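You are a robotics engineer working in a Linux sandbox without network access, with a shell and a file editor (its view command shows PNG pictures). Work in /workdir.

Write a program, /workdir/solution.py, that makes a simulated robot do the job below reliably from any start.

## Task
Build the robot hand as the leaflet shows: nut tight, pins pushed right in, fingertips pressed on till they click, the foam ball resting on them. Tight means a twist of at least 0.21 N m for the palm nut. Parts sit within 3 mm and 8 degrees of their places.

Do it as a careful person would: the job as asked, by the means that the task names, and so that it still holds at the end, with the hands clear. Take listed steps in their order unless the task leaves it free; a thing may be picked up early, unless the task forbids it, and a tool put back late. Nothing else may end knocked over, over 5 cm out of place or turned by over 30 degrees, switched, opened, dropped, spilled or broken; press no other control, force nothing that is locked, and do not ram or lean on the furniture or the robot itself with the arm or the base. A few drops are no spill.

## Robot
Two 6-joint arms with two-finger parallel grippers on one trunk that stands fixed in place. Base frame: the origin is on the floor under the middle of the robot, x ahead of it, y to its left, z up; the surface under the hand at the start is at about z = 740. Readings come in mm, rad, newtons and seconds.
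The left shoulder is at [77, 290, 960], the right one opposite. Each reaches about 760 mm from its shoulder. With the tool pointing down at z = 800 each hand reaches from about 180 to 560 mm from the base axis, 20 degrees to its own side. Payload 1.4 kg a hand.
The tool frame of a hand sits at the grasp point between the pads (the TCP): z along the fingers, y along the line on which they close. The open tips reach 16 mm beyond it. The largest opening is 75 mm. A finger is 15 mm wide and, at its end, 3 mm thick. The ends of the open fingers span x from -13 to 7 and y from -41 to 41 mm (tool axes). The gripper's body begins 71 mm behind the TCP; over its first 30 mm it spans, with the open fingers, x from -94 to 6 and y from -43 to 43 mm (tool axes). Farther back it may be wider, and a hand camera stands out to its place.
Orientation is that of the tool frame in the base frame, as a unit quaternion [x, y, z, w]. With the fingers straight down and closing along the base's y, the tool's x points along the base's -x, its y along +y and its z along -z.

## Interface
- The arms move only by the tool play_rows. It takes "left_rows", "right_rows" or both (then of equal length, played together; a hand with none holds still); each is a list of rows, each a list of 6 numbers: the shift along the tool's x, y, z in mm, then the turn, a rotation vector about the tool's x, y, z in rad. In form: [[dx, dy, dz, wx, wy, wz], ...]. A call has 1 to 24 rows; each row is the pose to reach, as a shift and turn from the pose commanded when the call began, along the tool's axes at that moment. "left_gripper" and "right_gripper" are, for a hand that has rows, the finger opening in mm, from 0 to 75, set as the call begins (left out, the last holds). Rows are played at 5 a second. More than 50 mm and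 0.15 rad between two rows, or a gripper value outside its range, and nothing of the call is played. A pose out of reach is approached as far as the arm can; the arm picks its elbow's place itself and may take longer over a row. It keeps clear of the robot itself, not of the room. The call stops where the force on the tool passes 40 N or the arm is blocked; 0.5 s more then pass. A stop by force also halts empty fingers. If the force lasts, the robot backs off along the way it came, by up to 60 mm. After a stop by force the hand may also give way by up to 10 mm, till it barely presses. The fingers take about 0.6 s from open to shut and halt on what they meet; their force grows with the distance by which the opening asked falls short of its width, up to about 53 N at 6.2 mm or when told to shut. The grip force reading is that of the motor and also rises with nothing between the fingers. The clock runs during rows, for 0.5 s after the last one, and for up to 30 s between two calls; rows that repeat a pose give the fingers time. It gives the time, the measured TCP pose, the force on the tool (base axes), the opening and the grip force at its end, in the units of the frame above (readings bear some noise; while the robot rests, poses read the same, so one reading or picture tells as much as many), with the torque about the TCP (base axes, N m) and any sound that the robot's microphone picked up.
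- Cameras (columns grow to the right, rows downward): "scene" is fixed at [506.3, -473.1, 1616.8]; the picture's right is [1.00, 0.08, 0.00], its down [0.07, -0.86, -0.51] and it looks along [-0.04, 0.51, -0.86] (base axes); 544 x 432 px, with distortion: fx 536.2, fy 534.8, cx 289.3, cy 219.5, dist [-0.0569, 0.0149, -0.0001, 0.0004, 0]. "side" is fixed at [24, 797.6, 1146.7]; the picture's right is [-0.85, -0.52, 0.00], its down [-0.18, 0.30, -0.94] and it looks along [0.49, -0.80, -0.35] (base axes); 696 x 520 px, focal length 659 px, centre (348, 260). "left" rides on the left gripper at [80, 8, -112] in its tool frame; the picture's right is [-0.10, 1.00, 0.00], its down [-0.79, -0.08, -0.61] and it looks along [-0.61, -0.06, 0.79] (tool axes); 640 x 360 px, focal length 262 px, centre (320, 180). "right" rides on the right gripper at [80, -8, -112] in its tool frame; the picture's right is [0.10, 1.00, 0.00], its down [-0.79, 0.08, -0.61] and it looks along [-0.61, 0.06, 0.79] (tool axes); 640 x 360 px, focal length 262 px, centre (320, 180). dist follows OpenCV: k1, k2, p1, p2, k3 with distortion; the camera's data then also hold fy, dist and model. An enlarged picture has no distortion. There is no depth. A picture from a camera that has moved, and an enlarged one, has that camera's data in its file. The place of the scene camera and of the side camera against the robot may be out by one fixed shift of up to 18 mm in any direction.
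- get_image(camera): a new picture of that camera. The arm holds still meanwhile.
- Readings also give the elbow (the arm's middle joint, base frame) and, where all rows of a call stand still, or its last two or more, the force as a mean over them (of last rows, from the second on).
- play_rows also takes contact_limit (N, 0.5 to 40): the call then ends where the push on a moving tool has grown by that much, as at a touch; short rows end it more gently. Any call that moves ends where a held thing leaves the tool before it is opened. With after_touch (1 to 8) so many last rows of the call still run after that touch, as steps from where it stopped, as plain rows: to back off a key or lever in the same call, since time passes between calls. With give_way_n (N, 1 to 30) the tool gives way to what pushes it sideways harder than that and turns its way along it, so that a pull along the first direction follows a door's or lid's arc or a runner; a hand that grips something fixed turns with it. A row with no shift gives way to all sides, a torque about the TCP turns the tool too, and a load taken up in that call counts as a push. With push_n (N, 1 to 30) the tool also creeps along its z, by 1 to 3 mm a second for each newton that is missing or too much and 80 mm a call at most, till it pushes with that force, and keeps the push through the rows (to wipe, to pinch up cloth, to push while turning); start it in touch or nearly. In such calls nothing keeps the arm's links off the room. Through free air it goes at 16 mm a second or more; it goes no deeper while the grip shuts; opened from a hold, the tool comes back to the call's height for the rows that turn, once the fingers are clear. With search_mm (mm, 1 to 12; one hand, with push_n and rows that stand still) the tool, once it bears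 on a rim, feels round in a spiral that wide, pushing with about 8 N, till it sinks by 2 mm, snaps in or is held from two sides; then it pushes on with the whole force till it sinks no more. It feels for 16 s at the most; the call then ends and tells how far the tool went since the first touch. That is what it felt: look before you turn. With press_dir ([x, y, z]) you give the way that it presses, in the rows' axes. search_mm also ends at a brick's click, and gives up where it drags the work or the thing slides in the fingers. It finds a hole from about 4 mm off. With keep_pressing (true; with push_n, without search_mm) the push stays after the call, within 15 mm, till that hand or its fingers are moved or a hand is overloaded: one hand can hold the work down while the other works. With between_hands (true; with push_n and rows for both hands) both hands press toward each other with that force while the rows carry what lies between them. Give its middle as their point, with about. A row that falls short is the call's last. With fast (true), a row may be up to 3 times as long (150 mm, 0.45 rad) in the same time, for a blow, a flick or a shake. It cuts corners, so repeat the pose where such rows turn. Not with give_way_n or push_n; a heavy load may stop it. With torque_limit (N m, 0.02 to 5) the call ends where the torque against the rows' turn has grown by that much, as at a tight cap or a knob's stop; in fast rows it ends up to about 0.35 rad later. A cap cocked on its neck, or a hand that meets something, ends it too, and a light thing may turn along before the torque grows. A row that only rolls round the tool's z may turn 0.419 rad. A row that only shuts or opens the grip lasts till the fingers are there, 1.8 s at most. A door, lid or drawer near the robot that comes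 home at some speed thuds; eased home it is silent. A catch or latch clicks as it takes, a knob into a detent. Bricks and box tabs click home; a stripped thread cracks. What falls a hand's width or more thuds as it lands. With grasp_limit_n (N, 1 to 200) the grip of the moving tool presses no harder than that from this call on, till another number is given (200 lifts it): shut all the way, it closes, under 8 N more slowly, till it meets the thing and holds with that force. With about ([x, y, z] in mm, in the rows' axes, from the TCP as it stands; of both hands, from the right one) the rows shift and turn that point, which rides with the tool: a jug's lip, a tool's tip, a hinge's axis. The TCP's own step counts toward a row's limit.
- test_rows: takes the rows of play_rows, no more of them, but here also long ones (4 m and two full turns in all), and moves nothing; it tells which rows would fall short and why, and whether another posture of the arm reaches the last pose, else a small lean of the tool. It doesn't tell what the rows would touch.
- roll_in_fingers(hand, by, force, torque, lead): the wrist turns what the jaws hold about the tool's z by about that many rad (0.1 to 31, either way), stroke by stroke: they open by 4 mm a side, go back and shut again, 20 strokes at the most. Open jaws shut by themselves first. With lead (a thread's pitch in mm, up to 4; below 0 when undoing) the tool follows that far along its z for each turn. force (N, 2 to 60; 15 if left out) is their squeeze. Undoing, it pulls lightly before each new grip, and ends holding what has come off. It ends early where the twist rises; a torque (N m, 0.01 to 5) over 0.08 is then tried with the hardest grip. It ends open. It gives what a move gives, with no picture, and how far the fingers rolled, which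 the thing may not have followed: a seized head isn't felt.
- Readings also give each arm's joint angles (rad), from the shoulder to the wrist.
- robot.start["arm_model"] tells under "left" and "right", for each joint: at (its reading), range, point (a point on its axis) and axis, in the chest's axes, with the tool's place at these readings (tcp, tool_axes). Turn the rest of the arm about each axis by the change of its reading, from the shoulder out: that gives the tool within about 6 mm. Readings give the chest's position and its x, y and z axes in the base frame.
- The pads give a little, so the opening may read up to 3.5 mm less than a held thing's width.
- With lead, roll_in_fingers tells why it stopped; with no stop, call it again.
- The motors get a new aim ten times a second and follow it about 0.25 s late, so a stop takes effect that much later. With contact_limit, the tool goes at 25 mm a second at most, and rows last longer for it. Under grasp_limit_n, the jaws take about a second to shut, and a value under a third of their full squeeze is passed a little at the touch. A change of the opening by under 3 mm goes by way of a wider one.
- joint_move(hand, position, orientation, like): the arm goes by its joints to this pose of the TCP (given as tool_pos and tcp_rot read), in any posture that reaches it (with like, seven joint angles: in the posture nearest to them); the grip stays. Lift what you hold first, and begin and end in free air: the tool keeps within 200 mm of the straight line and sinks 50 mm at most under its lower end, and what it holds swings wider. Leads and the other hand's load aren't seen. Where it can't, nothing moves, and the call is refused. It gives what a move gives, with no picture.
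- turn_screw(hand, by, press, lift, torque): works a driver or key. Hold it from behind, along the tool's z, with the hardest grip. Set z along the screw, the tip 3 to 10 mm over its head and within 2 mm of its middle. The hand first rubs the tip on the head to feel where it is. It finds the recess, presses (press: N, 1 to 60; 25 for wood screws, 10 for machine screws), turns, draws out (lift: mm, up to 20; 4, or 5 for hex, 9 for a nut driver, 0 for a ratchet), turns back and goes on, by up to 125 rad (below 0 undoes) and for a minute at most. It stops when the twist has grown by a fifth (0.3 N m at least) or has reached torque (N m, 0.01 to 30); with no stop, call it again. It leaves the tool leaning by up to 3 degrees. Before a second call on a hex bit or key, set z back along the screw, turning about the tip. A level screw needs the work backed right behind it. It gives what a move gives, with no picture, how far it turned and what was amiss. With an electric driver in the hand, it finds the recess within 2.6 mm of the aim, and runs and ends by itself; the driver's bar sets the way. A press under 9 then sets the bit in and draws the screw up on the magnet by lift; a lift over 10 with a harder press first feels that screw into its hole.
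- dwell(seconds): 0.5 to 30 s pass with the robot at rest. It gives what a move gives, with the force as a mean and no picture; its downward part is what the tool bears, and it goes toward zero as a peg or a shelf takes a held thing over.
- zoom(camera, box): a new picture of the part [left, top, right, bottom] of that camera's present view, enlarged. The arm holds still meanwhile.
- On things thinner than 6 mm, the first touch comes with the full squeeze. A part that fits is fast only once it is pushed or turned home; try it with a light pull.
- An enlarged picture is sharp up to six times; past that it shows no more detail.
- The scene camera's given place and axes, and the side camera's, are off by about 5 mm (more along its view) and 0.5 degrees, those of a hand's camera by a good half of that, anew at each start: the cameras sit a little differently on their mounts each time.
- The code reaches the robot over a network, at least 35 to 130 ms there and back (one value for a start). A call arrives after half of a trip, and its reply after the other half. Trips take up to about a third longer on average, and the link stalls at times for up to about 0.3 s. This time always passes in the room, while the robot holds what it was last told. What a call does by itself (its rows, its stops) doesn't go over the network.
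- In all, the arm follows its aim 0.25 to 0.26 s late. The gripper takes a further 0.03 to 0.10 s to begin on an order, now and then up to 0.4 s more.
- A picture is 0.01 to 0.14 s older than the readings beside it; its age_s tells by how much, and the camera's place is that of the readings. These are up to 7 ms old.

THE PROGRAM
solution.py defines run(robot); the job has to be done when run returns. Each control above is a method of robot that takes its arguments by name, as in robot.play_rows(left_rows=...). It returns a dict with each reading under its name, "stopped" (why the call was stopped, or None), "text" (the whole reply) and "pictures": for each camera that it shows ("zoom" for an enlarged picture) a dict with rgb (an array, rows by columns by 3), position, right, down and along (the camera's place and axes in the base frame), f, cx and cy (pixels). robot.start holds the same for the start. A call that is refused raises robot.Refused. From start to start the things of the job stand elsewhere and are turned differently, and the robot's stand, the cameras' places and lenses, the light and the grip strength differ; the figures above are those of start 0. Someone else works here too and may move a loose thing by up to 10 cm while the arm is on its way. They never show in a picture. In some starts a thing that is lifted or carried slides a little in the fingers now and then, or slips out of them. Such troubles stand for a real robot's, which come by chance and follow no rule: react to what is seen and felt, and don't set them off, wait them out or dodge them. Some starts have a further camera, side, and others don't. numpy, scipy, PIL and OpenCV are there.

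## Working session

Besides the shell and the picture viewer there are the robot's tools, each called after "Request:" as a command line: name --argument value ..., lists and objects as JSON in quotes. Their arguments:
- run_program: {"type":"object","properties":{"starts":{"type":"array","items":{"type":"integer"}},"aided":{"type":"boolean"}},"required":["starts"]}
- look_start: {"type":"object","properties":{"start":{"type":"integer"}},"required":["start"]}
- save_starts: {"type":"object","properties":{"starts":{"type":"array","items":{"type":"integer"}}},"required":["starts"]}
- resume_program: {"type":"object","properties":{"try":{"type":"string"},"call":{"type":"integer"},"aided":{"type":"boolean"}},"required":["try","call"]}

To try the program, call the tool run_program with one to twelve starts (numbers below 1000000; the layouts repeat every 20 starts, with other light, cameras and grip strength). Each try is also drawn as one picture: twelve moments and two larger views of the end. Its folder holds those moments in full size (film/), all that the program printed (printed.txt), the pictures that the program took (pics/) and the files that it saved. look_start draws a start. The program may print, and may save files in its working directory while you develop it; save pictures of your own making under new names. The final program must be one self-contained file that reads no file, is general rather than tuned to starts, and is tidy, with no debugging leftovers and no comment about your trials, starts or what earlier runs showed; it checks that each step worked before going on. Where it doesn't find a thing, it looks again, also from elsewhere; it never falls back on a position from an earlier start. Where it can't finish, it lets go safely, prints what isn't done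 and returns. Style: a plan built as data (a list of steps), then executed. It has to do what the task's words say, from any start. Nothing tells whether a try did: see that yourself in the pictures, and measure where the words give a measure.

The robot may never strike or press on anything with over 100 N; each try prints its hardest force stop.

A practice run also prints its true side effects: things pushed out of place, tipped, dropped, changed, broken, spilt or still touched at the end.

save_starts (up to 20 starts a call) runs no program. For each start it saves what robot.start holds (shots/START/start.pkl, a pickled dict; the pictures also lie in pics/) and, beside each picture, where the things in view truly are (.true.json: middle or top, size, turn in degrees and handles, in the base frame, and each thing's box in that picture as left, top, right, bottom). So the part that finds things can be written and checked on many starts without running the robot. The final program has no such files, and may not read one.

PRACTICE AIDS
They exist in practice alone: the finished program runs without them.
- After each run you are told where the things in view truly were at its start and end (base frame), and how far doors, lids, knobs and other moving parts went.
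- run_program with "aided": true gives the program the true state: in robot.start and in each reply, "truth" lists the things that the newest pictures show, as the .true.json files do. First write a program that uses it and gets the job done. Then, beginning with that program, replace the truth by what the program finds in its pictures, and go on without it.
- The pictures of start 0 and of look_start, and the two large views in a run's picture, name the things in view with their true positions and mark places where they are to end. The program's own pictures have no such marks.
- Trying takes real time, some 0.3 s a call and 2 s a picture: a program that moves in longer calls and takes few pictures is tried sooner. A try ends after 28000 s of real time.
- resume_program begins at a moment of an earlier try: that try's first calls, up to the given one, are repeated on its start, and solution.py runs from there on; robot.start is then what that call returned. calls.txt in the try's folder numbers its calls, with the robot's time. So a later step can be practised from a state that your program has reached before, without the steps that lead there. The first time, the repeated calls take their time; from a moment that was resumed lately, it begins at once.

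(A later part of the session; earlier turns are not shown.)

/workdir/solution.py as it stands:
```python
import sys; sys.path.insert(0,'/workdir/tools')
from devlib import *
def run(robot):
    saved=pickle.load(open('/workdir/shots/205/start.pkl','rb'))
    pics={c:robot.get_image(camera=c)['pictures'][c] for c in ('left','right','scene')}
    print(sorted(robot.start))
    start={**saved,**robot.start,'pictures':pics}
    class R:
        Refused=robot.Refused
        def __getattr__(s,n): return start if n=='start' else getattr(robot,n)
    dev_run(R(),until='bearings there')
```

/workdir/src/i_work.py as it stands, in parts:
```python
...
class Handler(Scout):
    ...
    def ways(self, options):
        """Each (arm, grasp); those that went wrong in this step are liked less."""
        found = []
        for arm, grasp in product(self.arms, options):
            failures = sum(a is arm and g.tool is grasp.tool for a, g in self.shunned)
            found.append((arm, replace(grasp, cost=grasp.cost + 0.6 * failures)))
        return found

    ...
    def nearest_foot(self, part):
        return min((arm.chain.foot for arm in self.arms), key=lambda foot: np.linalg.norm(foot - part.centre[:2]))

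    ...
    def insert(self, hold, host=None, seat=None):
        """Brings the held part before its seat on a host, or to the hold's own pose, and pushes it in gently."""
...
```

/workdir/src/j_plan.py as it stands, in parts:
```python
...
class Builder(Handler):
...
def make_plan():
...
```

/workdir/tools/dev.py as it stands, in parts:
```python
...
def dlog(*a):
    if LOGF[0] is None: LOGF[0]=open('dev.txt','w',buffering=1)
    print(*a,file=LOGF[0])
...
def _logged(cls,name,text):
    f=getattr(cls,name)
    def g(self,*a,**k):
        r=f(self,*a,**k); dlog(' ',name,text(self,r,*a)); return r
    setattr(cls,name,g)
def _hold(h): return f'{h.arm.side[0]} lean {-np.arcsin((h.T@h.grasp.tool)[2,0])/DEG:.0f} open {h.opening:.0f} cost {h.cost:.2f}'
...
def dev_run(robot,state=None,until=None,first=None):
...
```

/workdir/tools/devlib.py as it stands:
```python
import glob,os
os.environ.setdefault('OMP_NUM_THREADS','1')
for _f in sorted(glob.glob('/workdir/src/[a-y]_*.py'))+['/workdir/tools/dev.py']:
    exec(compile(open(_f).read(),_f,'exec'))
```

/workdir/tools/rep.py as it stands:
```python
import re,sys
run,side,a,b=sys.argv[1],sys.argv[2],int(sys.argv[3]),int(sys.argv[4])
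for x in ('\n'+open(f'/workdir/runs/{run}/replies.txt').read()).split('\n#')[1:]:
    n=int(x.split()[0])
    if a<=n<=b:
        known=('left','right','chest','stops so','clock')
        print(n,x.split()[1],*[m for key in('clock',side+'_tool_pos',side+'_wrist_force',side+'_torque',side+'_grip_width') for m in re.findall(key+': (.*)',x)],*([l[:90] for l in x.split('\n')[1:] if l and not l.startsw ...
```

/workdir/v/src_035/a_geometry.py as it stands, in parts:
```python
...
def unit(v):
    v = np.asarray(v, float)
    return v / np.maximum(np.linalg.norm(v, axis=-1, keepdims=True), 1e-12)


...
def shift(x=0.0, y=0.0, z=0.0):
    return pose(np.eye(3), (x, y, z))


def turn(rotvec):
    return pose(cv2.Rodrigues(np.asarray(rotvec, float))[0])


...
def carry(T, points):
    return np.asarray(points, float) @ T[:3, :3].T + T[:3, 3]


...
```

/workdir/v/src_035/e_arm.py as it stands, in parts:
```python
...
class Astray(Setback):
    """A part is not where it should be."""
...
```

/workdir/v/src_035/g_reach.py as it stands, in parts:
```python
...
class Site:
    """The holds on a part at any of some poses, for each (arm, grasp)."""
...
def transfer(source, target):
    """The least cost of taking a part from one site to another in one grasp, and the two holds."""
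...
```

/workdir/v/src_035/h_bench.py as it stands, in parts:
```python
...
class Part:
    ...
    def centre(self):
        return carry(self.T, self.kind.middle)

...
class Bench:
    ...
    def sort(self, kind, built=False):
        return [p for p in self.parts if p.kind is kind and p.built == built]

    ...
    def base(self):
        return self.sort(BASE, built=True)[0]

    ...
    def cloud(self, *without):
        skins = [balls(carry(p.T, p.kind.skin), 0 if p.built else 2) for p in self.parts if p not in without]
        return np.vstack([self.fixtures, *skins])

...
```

View /workdir/v/m205.png

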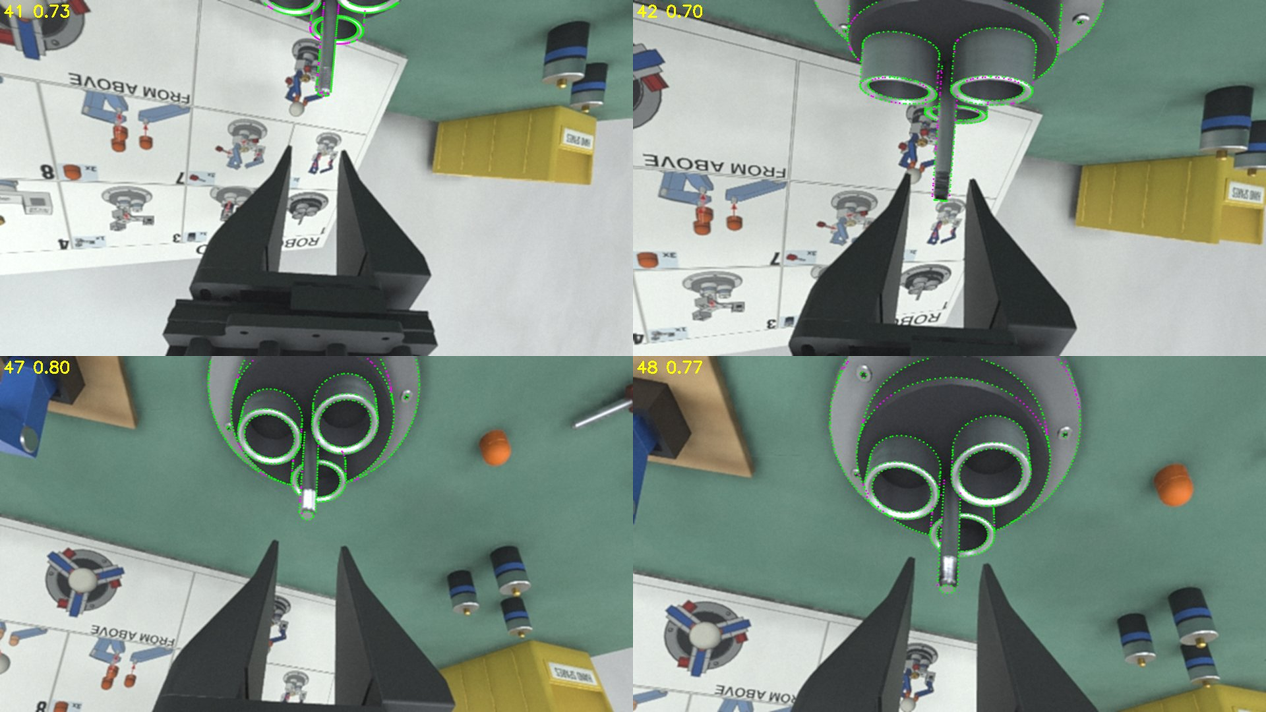

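```bash
cd /workdir && cat > tools/stub_tow.py <<'E'
import sys; sys.path.insert(0,'/workdir/tools')
from devlib import *
import devlib
def run(robot):
    g=np.random.default_rng(); bring=Builder.bring_in; done=[]
    devlib._logged(Handler,'tow',lambda s,r,b,h,p,bl:f'c{h.arm.robot.n} {devlib._hold(h)} {p[0,:2,3]} -> {p[-1,:2,3]} now {b.T[:2,3]} {[x.kind.name for x in bl]}')
    def bring_in(w,base):
        if not done:
            done.append(1)
            out=unit(base.centre[:2]-w.nearest_foot(base)); cloud=w.bench.cloud(base); opts=[]
            for ang in range(-70,71,10):
                for d in (100,85,70):
                    move=carry(turn(EZ*ang*DEG),np.r_[out*d,0]); poses=np.array([shift(*move*s)@base.T for s in np.linspace(0,1,5)])
                    r=min(np.linalg.norm(poses[-1,:2,3]-a.chain.foot) for a in w.arms)
                    if cdist(poses[1:,:2,3],cloud[:,:2]).min()>72 and cdist(poses[1:,:2,3],[p.centre[:2] for p in w.bench.sort(FINGER)]).min()>105: opts.append((r,poses))
            for r,poses in sorted(opts,key=lambda o:-o[0]):
                c,h,_=transfer(*(Site(w.ways(TOWS),T[None],EZ*BASE.hover,cloud) for T in poses[::4]))
                if h:
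                    dlog('### pushing out to r',r); w.tow(base,h,poses,[])
                    raise Astray('pushed out',base)
        bring(w,base)
    Builder.bring_in=bring_in
    dev_run(robot,until='bearings there')
E
cp tools/stub_tow.py solution.py
```

```text
(no output)
```

Request:
run_program --starts '[20,23,25,31,37,35]'

```text
start 20: the program ran to its end; ended at 278 s after 178 calls; force stops 0; side effects: none; picture: runs/038_start20/film.png
truly, at the start (base frame, mm): wrist base middle [560.0, 70.0, 787.0], turned -113.0 degrees; palm plate middle [326.0, 248.0, 755.0], turned 83.0 degrees; finger motor middle [504.0, 244.0, 764.0], turned 129.0 degrees; robot finger middle [526.0, -141.0, 795.0], turned 10.0 degrees; knuckle pin middle [338.0, 3.0, 748.0], turned -55.0 degrees; finger motor middle [309.0, 103.0, 764.0], turned -2.0 degrees; robot finger middle [536.0, -200.0, 795.0], turned 10.0 degrees; knuckle pin middle [290.0, -61.0, 748.0], turned -111.0 degrees; finger motor middle [538.0, 376.0, 764.0], turned -88.0 degrees; robot finger middle [546.0, -259.0, 795.0], turned 10.0 degrees; knuckle pin middle [314.0, -139.0, 748.0], turned -114.0 degrees; small foam ball middle [291.0, -276.0, 765.0], turned -91.0 degrees; fingertip middle [536.0, -41.0, 750.0], turned 130.0 degrees; fingertip middle [442.0, -119.0, 750.0], turned 89.0 degrees; fingertip middle [328.0, -187.0, 750.0], turned -76.0 degrees; palm nut middle [418.0, 434.0, 747.0], turned 75.0 degrees
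truly, at the end (base frame, mm): wrist base middle [368.0, 36.0, 787.0], turned -114.0 degrees; palm plate middle [326.0, 248.0, 755.0], turned 83.0 degrees; finger motor middle [504.0, 244.0, 764.0], turned 129.0 degrees; robot finger middle [526.0, -141.0, 795.0], turned 10.0 degrees; knuckle pin middle [370.0, -114.0, 748.0], turned -90.0 degrees; finger motor middle [309.0, 103.0, 764.0], turned -2.0 degrees; robot finger middle [536.0, -200.0, 795.0], turned 10.0 degrees; knuckle pin middle [290.0, -61.0, 748.0], turned -111.0 degrees; finger motor middle [538.0, 376.0, 764.0], turned -88.0 degrees; robot finger middle [546.0, -259.0, 795.0], turned 10.0 degrees; knuckle pin middle [314.0, -139.0, 748.0], turned -114.0 degrees; small foam ball middle [291.0, -276.0, 765.0], turned -91.0 degrees; fingertip middle [536.0, -41.0, 750.0], turned 130.0 degrees; fingertip middle [442.0, -119.0, 750.0], turned 89.0 degrees; fingertip middle [328.0, -187.0, 750.0], turned -76.0 degrees; palm nut middle [418.0, 434.0, 747.0], turned 75.0 degrees
stand the wrist base within reach: the left arm stopped in row 4 (left hand): the arm was blocked; the commanded pose is now the measured one

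start 23: the program ran to its end; ended at 322 s after 217 calls; force stops 0; side effects: none; picture: runs/038_start23/film.png
truly, at the start (base frame, mm): wrist base middle [521.0, 89.0, 787.0], turned -135.0 degrees; palm plate middle [330.0, 108.0, 755.0], turned -100.0 degrees; finger motor middle [466.0, -68.0, 764.0], turned -5.0 degrees; robot finger middle [606.0, -104.0, 795.0], turned -14.0 degrees; knuckle pin middle [362.0, -85.0, 748.0], turned -93.0 degrees; finger motor middle [576.0, 218.0, 764.0], turned 110.0 degrees; robot finger middle [592.0, -163.0, 795.0], turned -14.0 degrees; knuckle pin middle [285.0, -134.0, 748.0], turned -107.0 degrees; finger motor middle [573.0, 313.0, 764.0], turned -135.0 degrees; robot finger middle [578.0, -221.0, 795.0], turned -14.0 degrees; knuckle pin middle [314.0, -214.0, 748.0], turned -92.0 degrees; small foam ball middle [476.0, -273.0, 765.0], turned -4.0 degrees; fingertip middle [421.0, -68.0, 750.0], turned -68.0 degrees; fingertip middle [407.0, 5.0, 750.0], turned -103.0 degrees; fingertip middle [513.0, -93.0, 750.0], turned -78.0 degrees; palm nut middle [471.0, 352.0, 747.0], turned 123.0 degrees
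truly, at the end (base frame, mm): wrist base middle [358.0, 57.0, 787.0], turned -125.0 degrees; palm plate middle [332.0, 235.0, 755.0], turned -120.0 degrees; finger motor middle [466.0, -68.0, 764.0], turned -5.0 degrees; robot finger middle [606.0, -104.0, 795.0], turned -14.0 degrees; knuckle pin middle [362.0, -85.0, 748.0], turned -93.0 degrees; finger motor middle [576.0, 218.0, 764.0], turned 110.0 degrees; robot finger middle [592.0, -163.0, 795.0], turned -14.0 degrees; knuckle pin middle [285.0, -134.0, 748.0], turned -107.0 degrees; finger motor middle [573.0, 313.0, 764.0], turned -135.0 degrees; robot finger middle [578.0, -221.0, 795.0], turned -14.0 degrees; knuckle pin middle [314.0, -214.0, 748.0], turned -92.0 degrees; small foam ball middle [476.0, -273.0, 765.0], turned -4.0 degrees; fingertip middle [421.0, -68.0, 750.0], turned -68.0 degrees; fingertip middle [427.0, -117.0, 750.0], turned -159.0 degrees; fingertip middle [513.0, -93.0, 750.0], turned -78.0 degrees; palm nut middle [471.0, 352.0, 747.0], turned 123.0 degrees
stand the wrist base within reach: pushed out

start 25: the program ran to its end; ended at 306 s after 204 calls; force stops 0; side effects: none; picture: runs/038_start25/film.png
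truly, at the start (base frame, mm): wrist base middle [571.0, -15.0, 787.0], turned -55.0 degrees; palm plate middle [376.0, 198.0, 755.0], turned 140.0 degrees; finger motor middle [648.0, 182.0, 764.0], turned 172.0 degrees; robot finger middle [544.0, -192.0, 795.0], turned 9.0 degrees; knuckle pin middle [368.0, 2.0, 748.0], turned -89.0 degrees; finger motor middle [594.0, 189.0, 764.0], turned -28.0 degrees; robot finger middle [553.0, -252.0, 795.0], turned 9.0 degrees; knuckle pin middle [350.0, -141.0, 748.0], turned -69.0 degrees; finger motor middle [668.0, 287.0, 764.0], turned -87.0 degrees; robot finger middle [562.0, -311.0, 795.0], turned 9.0 degrees; knuckle pin middle [436.0, -241.0, 748.0], turned -115.0 degrees; small foam ball middle [343.0, -316.0, 766.0], turned -123.0 degrees; fingertip middle [449.0, -54.0, 750.0], turned -179.0 degrees; fingertip middle [444.0, -108.0, 750.0], turned -64.0 degrees; fingertip middle [384.0, -208.0, 750.0], turned -90.0 degrees; palm nut middle [453.0, 447.0, 747.0], turned -150.0 degrees
truly, at the end (base frame, mm): wrist base middle [367.0, 32.0, 787.0], turned -119.0 degrees; palm plate middle [376.0, 198.0, 755.0], turned 140.0 degrees; finger motor middle [648.0, 182.0, 764.0], turned 172.0 degrees; robot finger middle [544.0, -192.0, 795.0], turned 9.0 degrees; knuckle pin middle [412.0, -160.0, 748.0], turned -89.0 degrees; finger motor middle [594.0, 189.0, 764.0], turned -28.0 degrees; robot finger middle [553.0, -252.0, 795.0], turned 9.0 degrees; knuckle pin middle [350.0, -141.0, 748.0], turned -69.0 degrees; finger motor middle [668.0, 287.0, 764.0], turned -87.0 degrees; robot finger middle [562.0, -311.0, 795.0], turned 9.0 degrees; knuckle pin middle [436.0, -241.0, 748.0], turned -115.0 degrees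; small foam ball middle [343.0, -316.0, 766.0], turned -123.0 degrees; fingertip middle [449.0, -54.0, 750.0], turned -179.0 degrees; fingertip middle [444.0, -108.0, 750.0], turned -64.0 degrees; fingertip middle [384.0, -208.0, 750.0], turned -90.0 degrees; palm nut middle [453.0, 447.0, 747.0], turned -150.0 degrees
stand the wrist base within reach: pushed out

start 31: the program ran to its end; ended at 331 s after 217 calls; force stops 0; side effects: none; picture: runs/038_start31/film.png
truly, at the start (base frame, mm): wrist base middle [500.0, 45.0, 787.0], turned 164.0 degrees; palm plate middle [354.0, 223.0, 755.0], turned -120.0 degrees; finger motor middle [318.0, 366.0, 764.0], turned -81.0 degrees; robot finger middle [548.0, -110.0, 795.0], turned -6.0 degrees; knuckle pin middle [349.0, 45.0, 748.0], turned -115.0 degrees; finger motor middle [581.0, 155.0, 764.0], turned 29.0 degrees; robot finger middle [542.0, -170.0, 795.0], turned -6.0 degrees; knuckle pin middle [363.0, -77.0, 748.0], turned -74.0 degrees; finger motor middle [508.0, 206.0, 764.0], turned 63.0 degrees; robot finger middle [536.0, -230.0, 795.0], turned -6.0 degrees; knuckle pin middle [283.0, -192.0, 748.0], turned -127.0 degrees; small foam ball middle [342.0, -331.0, 765.0], turned -17.0 degrees; fingertip middle [460.0, -82.0, 750.0], turned -96.0 degrees; fingertip middle [312.0, -35.0, 750.0], turned 62.0 degrees; fingertip middle [451.0, -207.0, 750.0], turned 98.0 degrees; palm nut middle [437.0, 387.0, 747.0], turned -21.0 degrees
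truly, at the end (base frame, mm): wrist base middle [354.0, 42.0, 787.0], turned 113.0 degrees; palm plate middle [354.0, 223.0, 755.0], turned -120.0 degrees; finger motor middle [318.0, 366.0, 764.0], turned -81.0 degrees; robot finger middle [548.0, -110.0, 795.0], turned -6.0 degrees; knuckle pin middle [274.0, -86.0, 748.0], turned -149.0 degrees; finger motor middle [581.0, 155.0, 764.0], turned 29.0 degrees; robot finger middle [542.0, -170.0, 795.0], turned -6.0 degrees; knuckle pin middle [363.0, -77.0, 748.0], turned -74.0 degrees; finger motor middle [508.0, 206.0, 764.0], turned 63.0 degrees; robot finger middle [536.0, -230.0, 795.0], turned -6.0 degrees; knuckle pin middle [283.0, -192.0, 748.0], turned -127.0 degrees; small foam ball middle [342.0, -331.0, 765.0], turned -17.0 degrees; fingertip middle [460.0, -82.0, 750.0], turned -96.0 degrees; fingertip middle [317.0, -130.0, 750.0], turned 34.0 degrees; fingertip middle [451.0, -207.0, 750.0], turned 98.0 degrees; palm nut middle [437.0, 387.0, 747.0], turned -21.0 degrees
stand the wrist base within reach: pushed out

start 37: the program ran to its end; ended at 295 s after 193 calls; force stops 0; side effects: none; picture: runs/038_start37/film.png
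truly, at the start (base frame, mm): wrist base middle [516.0, -12.0, 787.0], turned 176.0 degrees; palm plate middle [336.0, 208.0, 755.0], turned -105.0 degrees; finger motor middle [549.0, 288.0, 764.0], turned 38.0 degrees; robot finger middle [545.0, -149.0, 795.0], turned -10.0 degrees; knuckle pin middle [350.0, -18.0, 748.0], turned -89.0 degrees; finger motor middle [538.0, 214.0, 764.0], turned -2.0 degrees; robot finger middle [535.0, -209.0, 795.0], turned -10.0 degrees; knuckle pin middle [379.0, -157.0, 748.0], turned -59.0 degrees; finger motor middle [636.0, 194.0, 764.0], turned 14.0 degrees; robot finger middle [525.0, -268.0, 795.0], turned -10.0 degrees; knuckle pin middle [284.0, -122.0, 748.0], turned -104.0 degrees; small foam ball middle [296.0, -384.0, 765.0], turned 116.0 degrees; fingertip middle [419.0, -92.0, 750.0], turned 175.0 degrees; fingertip middle [450.0, -162.0, 750.0], turned -67.0 degrees; fingertip middle [364.0, -240.0, 750.0], turned -97.0 degrees; palm nut middle [620.0, 93.0, 747.0], turned 25.0 degrees
truly, at the end (base frame, mm): wrist base middle [342.0, 3.0, 787.0], turned -156.0 degrees; palm plate middle [336.0, 208.0, 755.0], turned -105.0 degrees; finger motor middle [549.0, 288.0, 764.0], turned 38.0 degrees; robot finger middle [545.0, -149.0, 795.0], turned -10.0 degrees; knuckle pin middle [472.0, -86.0, 748.0], turned -60.0 degrees; finger motor middle [538.0, 214.0, 764.0], turned -2.0 degrees; robot finger middle [535.0, -209.0, 795.0], turned -10.0 degrees; knuckle pin middle [379.0, -157.0, 748.0], turned -59.0 degrees; finger motor middle [636.0, 194.0, 764.0], turned 14.0 degrees; robot finger middle [525.0, -268.0, 795.0], turned -10.0 degrees; knuckle pin middle [284.0, -122.0, 748.0], turned -104.0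 degrees; small foam ball middle [296.0, -384.0, 765.0], turned 116.0 degrees; fingertip middle [419.0, -92.0, 750.0], turned 175.0 degrees; fingertip middle [450.0, -162.0, 750.0], turned -67.0 degrees; fingertip middle [364.0, -240.0, 750.0], turned -97.0 degrees; palm nut middle [620.0, 93.0, 747.0], turned 25.0 degrees
stand the wrist base within reach: pushed out

start 35: the program ran to its end; ended at 350 s after 240 calls; force stops 0; side effects: none; picture: runs/038_start35/film.png
truly, at the start (base frame, mm): wrist base middle [504.0, 109.0, 787.0], turned 5.0 degrees; palm plate middle [397.0, 320.0, 755.0], turned -180.0 degrees; finger motor middle [586.0, 434.0, 764.0], turned 79.0 degrees; robot finger middle [546.0, -89.0, 795.0], turned -23.0 degrees; knuckle pin middle [283.0, 7.0, 748.0], turned -59.0 degrees; finger motor middle [362.0, 442.0, 764.0], turned -80.0 degrees; robot finger middle [522.0, -145.0, 795.0], turned -23.0 degrees; knuckle pin middle [323.0, -86.0, 748.0], turned -79.0 degrees; finger motor middle [497.0, 209.0, 764.0], turned 67.0 degrees; robot finger middle [499.0, -200.0, 795.0], turned -23.0 degrees; knuckle pin middle [347.0, -22.0, 748.0], turned -100.0 degrees; small foam ball middle [356.0, -333.0, 765.0], turned -24.0 degrees; fingertip middle [534.0, 4.0, 750.0], turned 91.0 degrees; fingertip middle [497.0, 3.0, 750.0], turned -109.0 degrees; fingertip middle [399.0, -29.0, 750.0], turned -53.0 degrees; palm nut middle [463.0, 493.0, 747.0], turned -75.0 degrees
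truly, at the end (base frame, mm): wrist base middle [360.0, 48.0, 787.0], turned -5.0 degrees; palm plate middle [397.0, 320.0, 755.0], turned -180.0 degrees; finger motor middle [586.0, 434.0, 764.0], turned 79.0 degrees; robot finger middle [546.0, -89.0, 795.0], turned -23.0 degrees; knuckle pin middle [280.0, -189.0, 748.0], turned -30.0 degrees; finger motor middle [362.0, 442.0, 764.0], turned -80.0 degrees; robot finger middle [522.0, -145.0, 795.0], turned -23.0 degrees; knuckle pin middle [323.0, -86.0, 748.0], turned -79.0 degrees; finger motor middle [497.0, 209.0, 764.0], turned 67.0 degrees; robot finger middle [499.0, -200.0, 795.0], turned -23.0 degrees; knuckle pin middle [343.0, -145.0, 748.0], turned -59.0 degrees; small foam ball middle [356.0, -333.0, 765.0], turned -24.0 degrees; fingertip middle [534.0, 4.0, 750.0], turned 91.0 degrees; fingertip middle [497.0, 3.0, 750.0], turned -109.0 degrees; fingertip middle [260.0, -61.0, 750.0], turned -102.0 degrees; palm nut middle [463.0, 493.0, 747.0], turned -75.0 degrees
stand the wrist base within reach: pushed out
```

```bash
cd /workdir && for k in 20 23 25 31 37 35; do echo "== $k"; grep -E "tow|###|setback|pick wrist|tight|call " runs/038_start$k/dev.txt | cut -c1-170; done; n=$(grep "call .*blocked" runs/038_start20/dev.txt | awk '{print $2}'); python tools/rep.py 038_start20 left $((n-6)) $((n+6)); awk "/^#$n /,/^#$((n+1)) /" runs/038_start20/replies.txt | grep "left_joint"
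```

```text
== 20
### pushing out to r 622.3019426631463
   call 84 play_rows stopped in row 4 (left hand): the arm was blocked; the commanded pose is now the measured one {}
!!! setback the left arm stopped in row 4 (left hand): the arm was blocked; the commanded pose is now the measured one play < follow < glide < tow < g < bring_in < set_ba
  pick wrist base l lean 22 open 28 cost 0.08 w=7.5 at [556.4  67.3]
== 23
### pushing out to r 614.1941979194236
  tow c87 l lean 44 open 28 cost 0.30 [529.   89.2] -> [620.2  48.2] now [618.   48.7] []
!!! setback pushed out bring_in < set_base < work
  tow c110 l lean 44 open 28 cost 0.30 [615.4  50.2] -> [534.1  86.8] now [539.4  85.5] []
  pick wrist base l lean 22 open 28 cost 0.08 w=7.6 at [539.4  85.5]
== 25
### pushing out to r 680.9202884725344
  tow c88 l lean 54 open 28 cost 0.45 [572.4 -15.7] -> [671.2  -0.1] now [670.9  -1.4] []
!!! setback pushed out bring_in < set_base < work
  tow c113 l lean 54 open 28 cost 0.45 [667.8  -3.7] -> [525.   67.6] now [525.8  64.6] []
  pick wrist base l lean 15 open 28 cost 0.04 w=7.6 at [525.8  64.6]
== 31
### pushing out to r 623.5044098179416
  tow c87 l lean 34 open 28 cost 0.18 [513.5  36. ] -> [607.3   1.5] now [606.2   1.7] []
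!!! setback pushed out bring_in < set_base < work
  tow c109 l lean 34 open 28 cost 0.18 [604.7  -2.9] -> [514.3  47.4] now [520.1  44.4] []
  pick wrist base l lean 15 open 28 cost 0.04 w=7.6 at [520.1  44.4]
== 37
### pushing out to r 631.6791142775833
  tow c82 r lean 44 open 28 cost 0.30 [518.2  -1.4] -> [618.   4.] now [615.6   5.8] []
!!! setback pushed out bring_in < set_base < work
  tow c108 l lean 44 open 28 cost 0.30 [612.9   7.5] -> [519.6  56.9] now [524.5  56.2] []
  pick wrist base l lean 22 open 28 cost 0.09 w=7.6 at [524.5  56.2]
== 35
### pushing out to r 589.3827164829428
  tow c89 l lean 34 open 28 cost 0.18 [512.7 113.9] -> [605.2  75.9] now [604.1  75.8] []
!!! setback pushed out bring_in < set_base < work
  tow c111 l lean 34 open 28 cost 0.18 [602.   75.5] -> [540.5 100.9] now [545.6  99.2] []
  pick wrist base l lean 15 open 28 cost 0.10 w=7.7 at [545.6  99.2]
78 zoom
79 play_rows 125.3 [555.6, 61.2, 857.4] [-0.4, -0.1, 1.4] [0.05, 0.01, 0.04] 28.0
80 play_rows 126.0 [553.8, 60.7, 850.6] [-0.1, 1.4, -0.2] [0.01, 0.01, -0.01] 28.0
81 zoom
82 play_rows 127.2 [553.6, 60.2, 834.5] [-0.7, 0.5, 0.1] [0.06, 0.03, -0.02] 28.0
83 play_rows 128.7 [553.4, 60.1, 833.1] [-0.5, 1.2, 0.0] [0.08, 0.06, -0.01] 7.5
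84 play_rows 130.7 [553.5, 60.3, 833.4] [-0.5, -0.5, -0.3] [0.1, -0.01, 0.13] 7.5 stopped in row 4 (left hand): the arm was blocked; the commanded pose is now the measured 
85 play_rows 131.9 [553.6, 60.2, 833.6] [0.4, -0.5, -0.2] [0.01, 0.05, 0.02] 7.5
86 play_rows 132.9 [553.6, 60.1, 833.4] [0.2, 0.4, 0.6] [0.02, 0.03, 0.01] 27.5
87 play_rows 135.6 [603.3, -10.4, 889.0] [-4.8, 2.4, -0.3] [-0.03, 0.01, 0.04] 27.5
88 play_rows 144.6 [550.4, 405.2, 1079.1] [1.9, 0.8, 1.4] [-0.05, 0.06, 0.03] 27.5
89 play_rows 148.6 [94.5, 564.0, 1043.9] [1.5, 0.9, 0.8] [0.01, 0.02, -0.04] 27.5
90 play_rows 149.6 [93.8, 563.4, 1043.5] [-0.8, 1.1, -0.3] [-0.01, 0.01, 0.03] 27.5
left_joint angles: [0.456, 0.756, 0.0, 1.487, 0.213, 1.592, 0.047]
```

```bash
cd /workdir && awk 'length>120 {print FILENAME": "FNR": "length}' src/*.py; cat src/[a-y]_*.py > solution.py && mkdir -p v/src_039 && cp src/*.py v/src_039/ && python -c "
import solution; print(len(solution.make_plan()))"; rm -rf __pycache__; df -h /workdir | tail -1
```

```text
26
/dev/vda        252G   20G   62G  25% /
```

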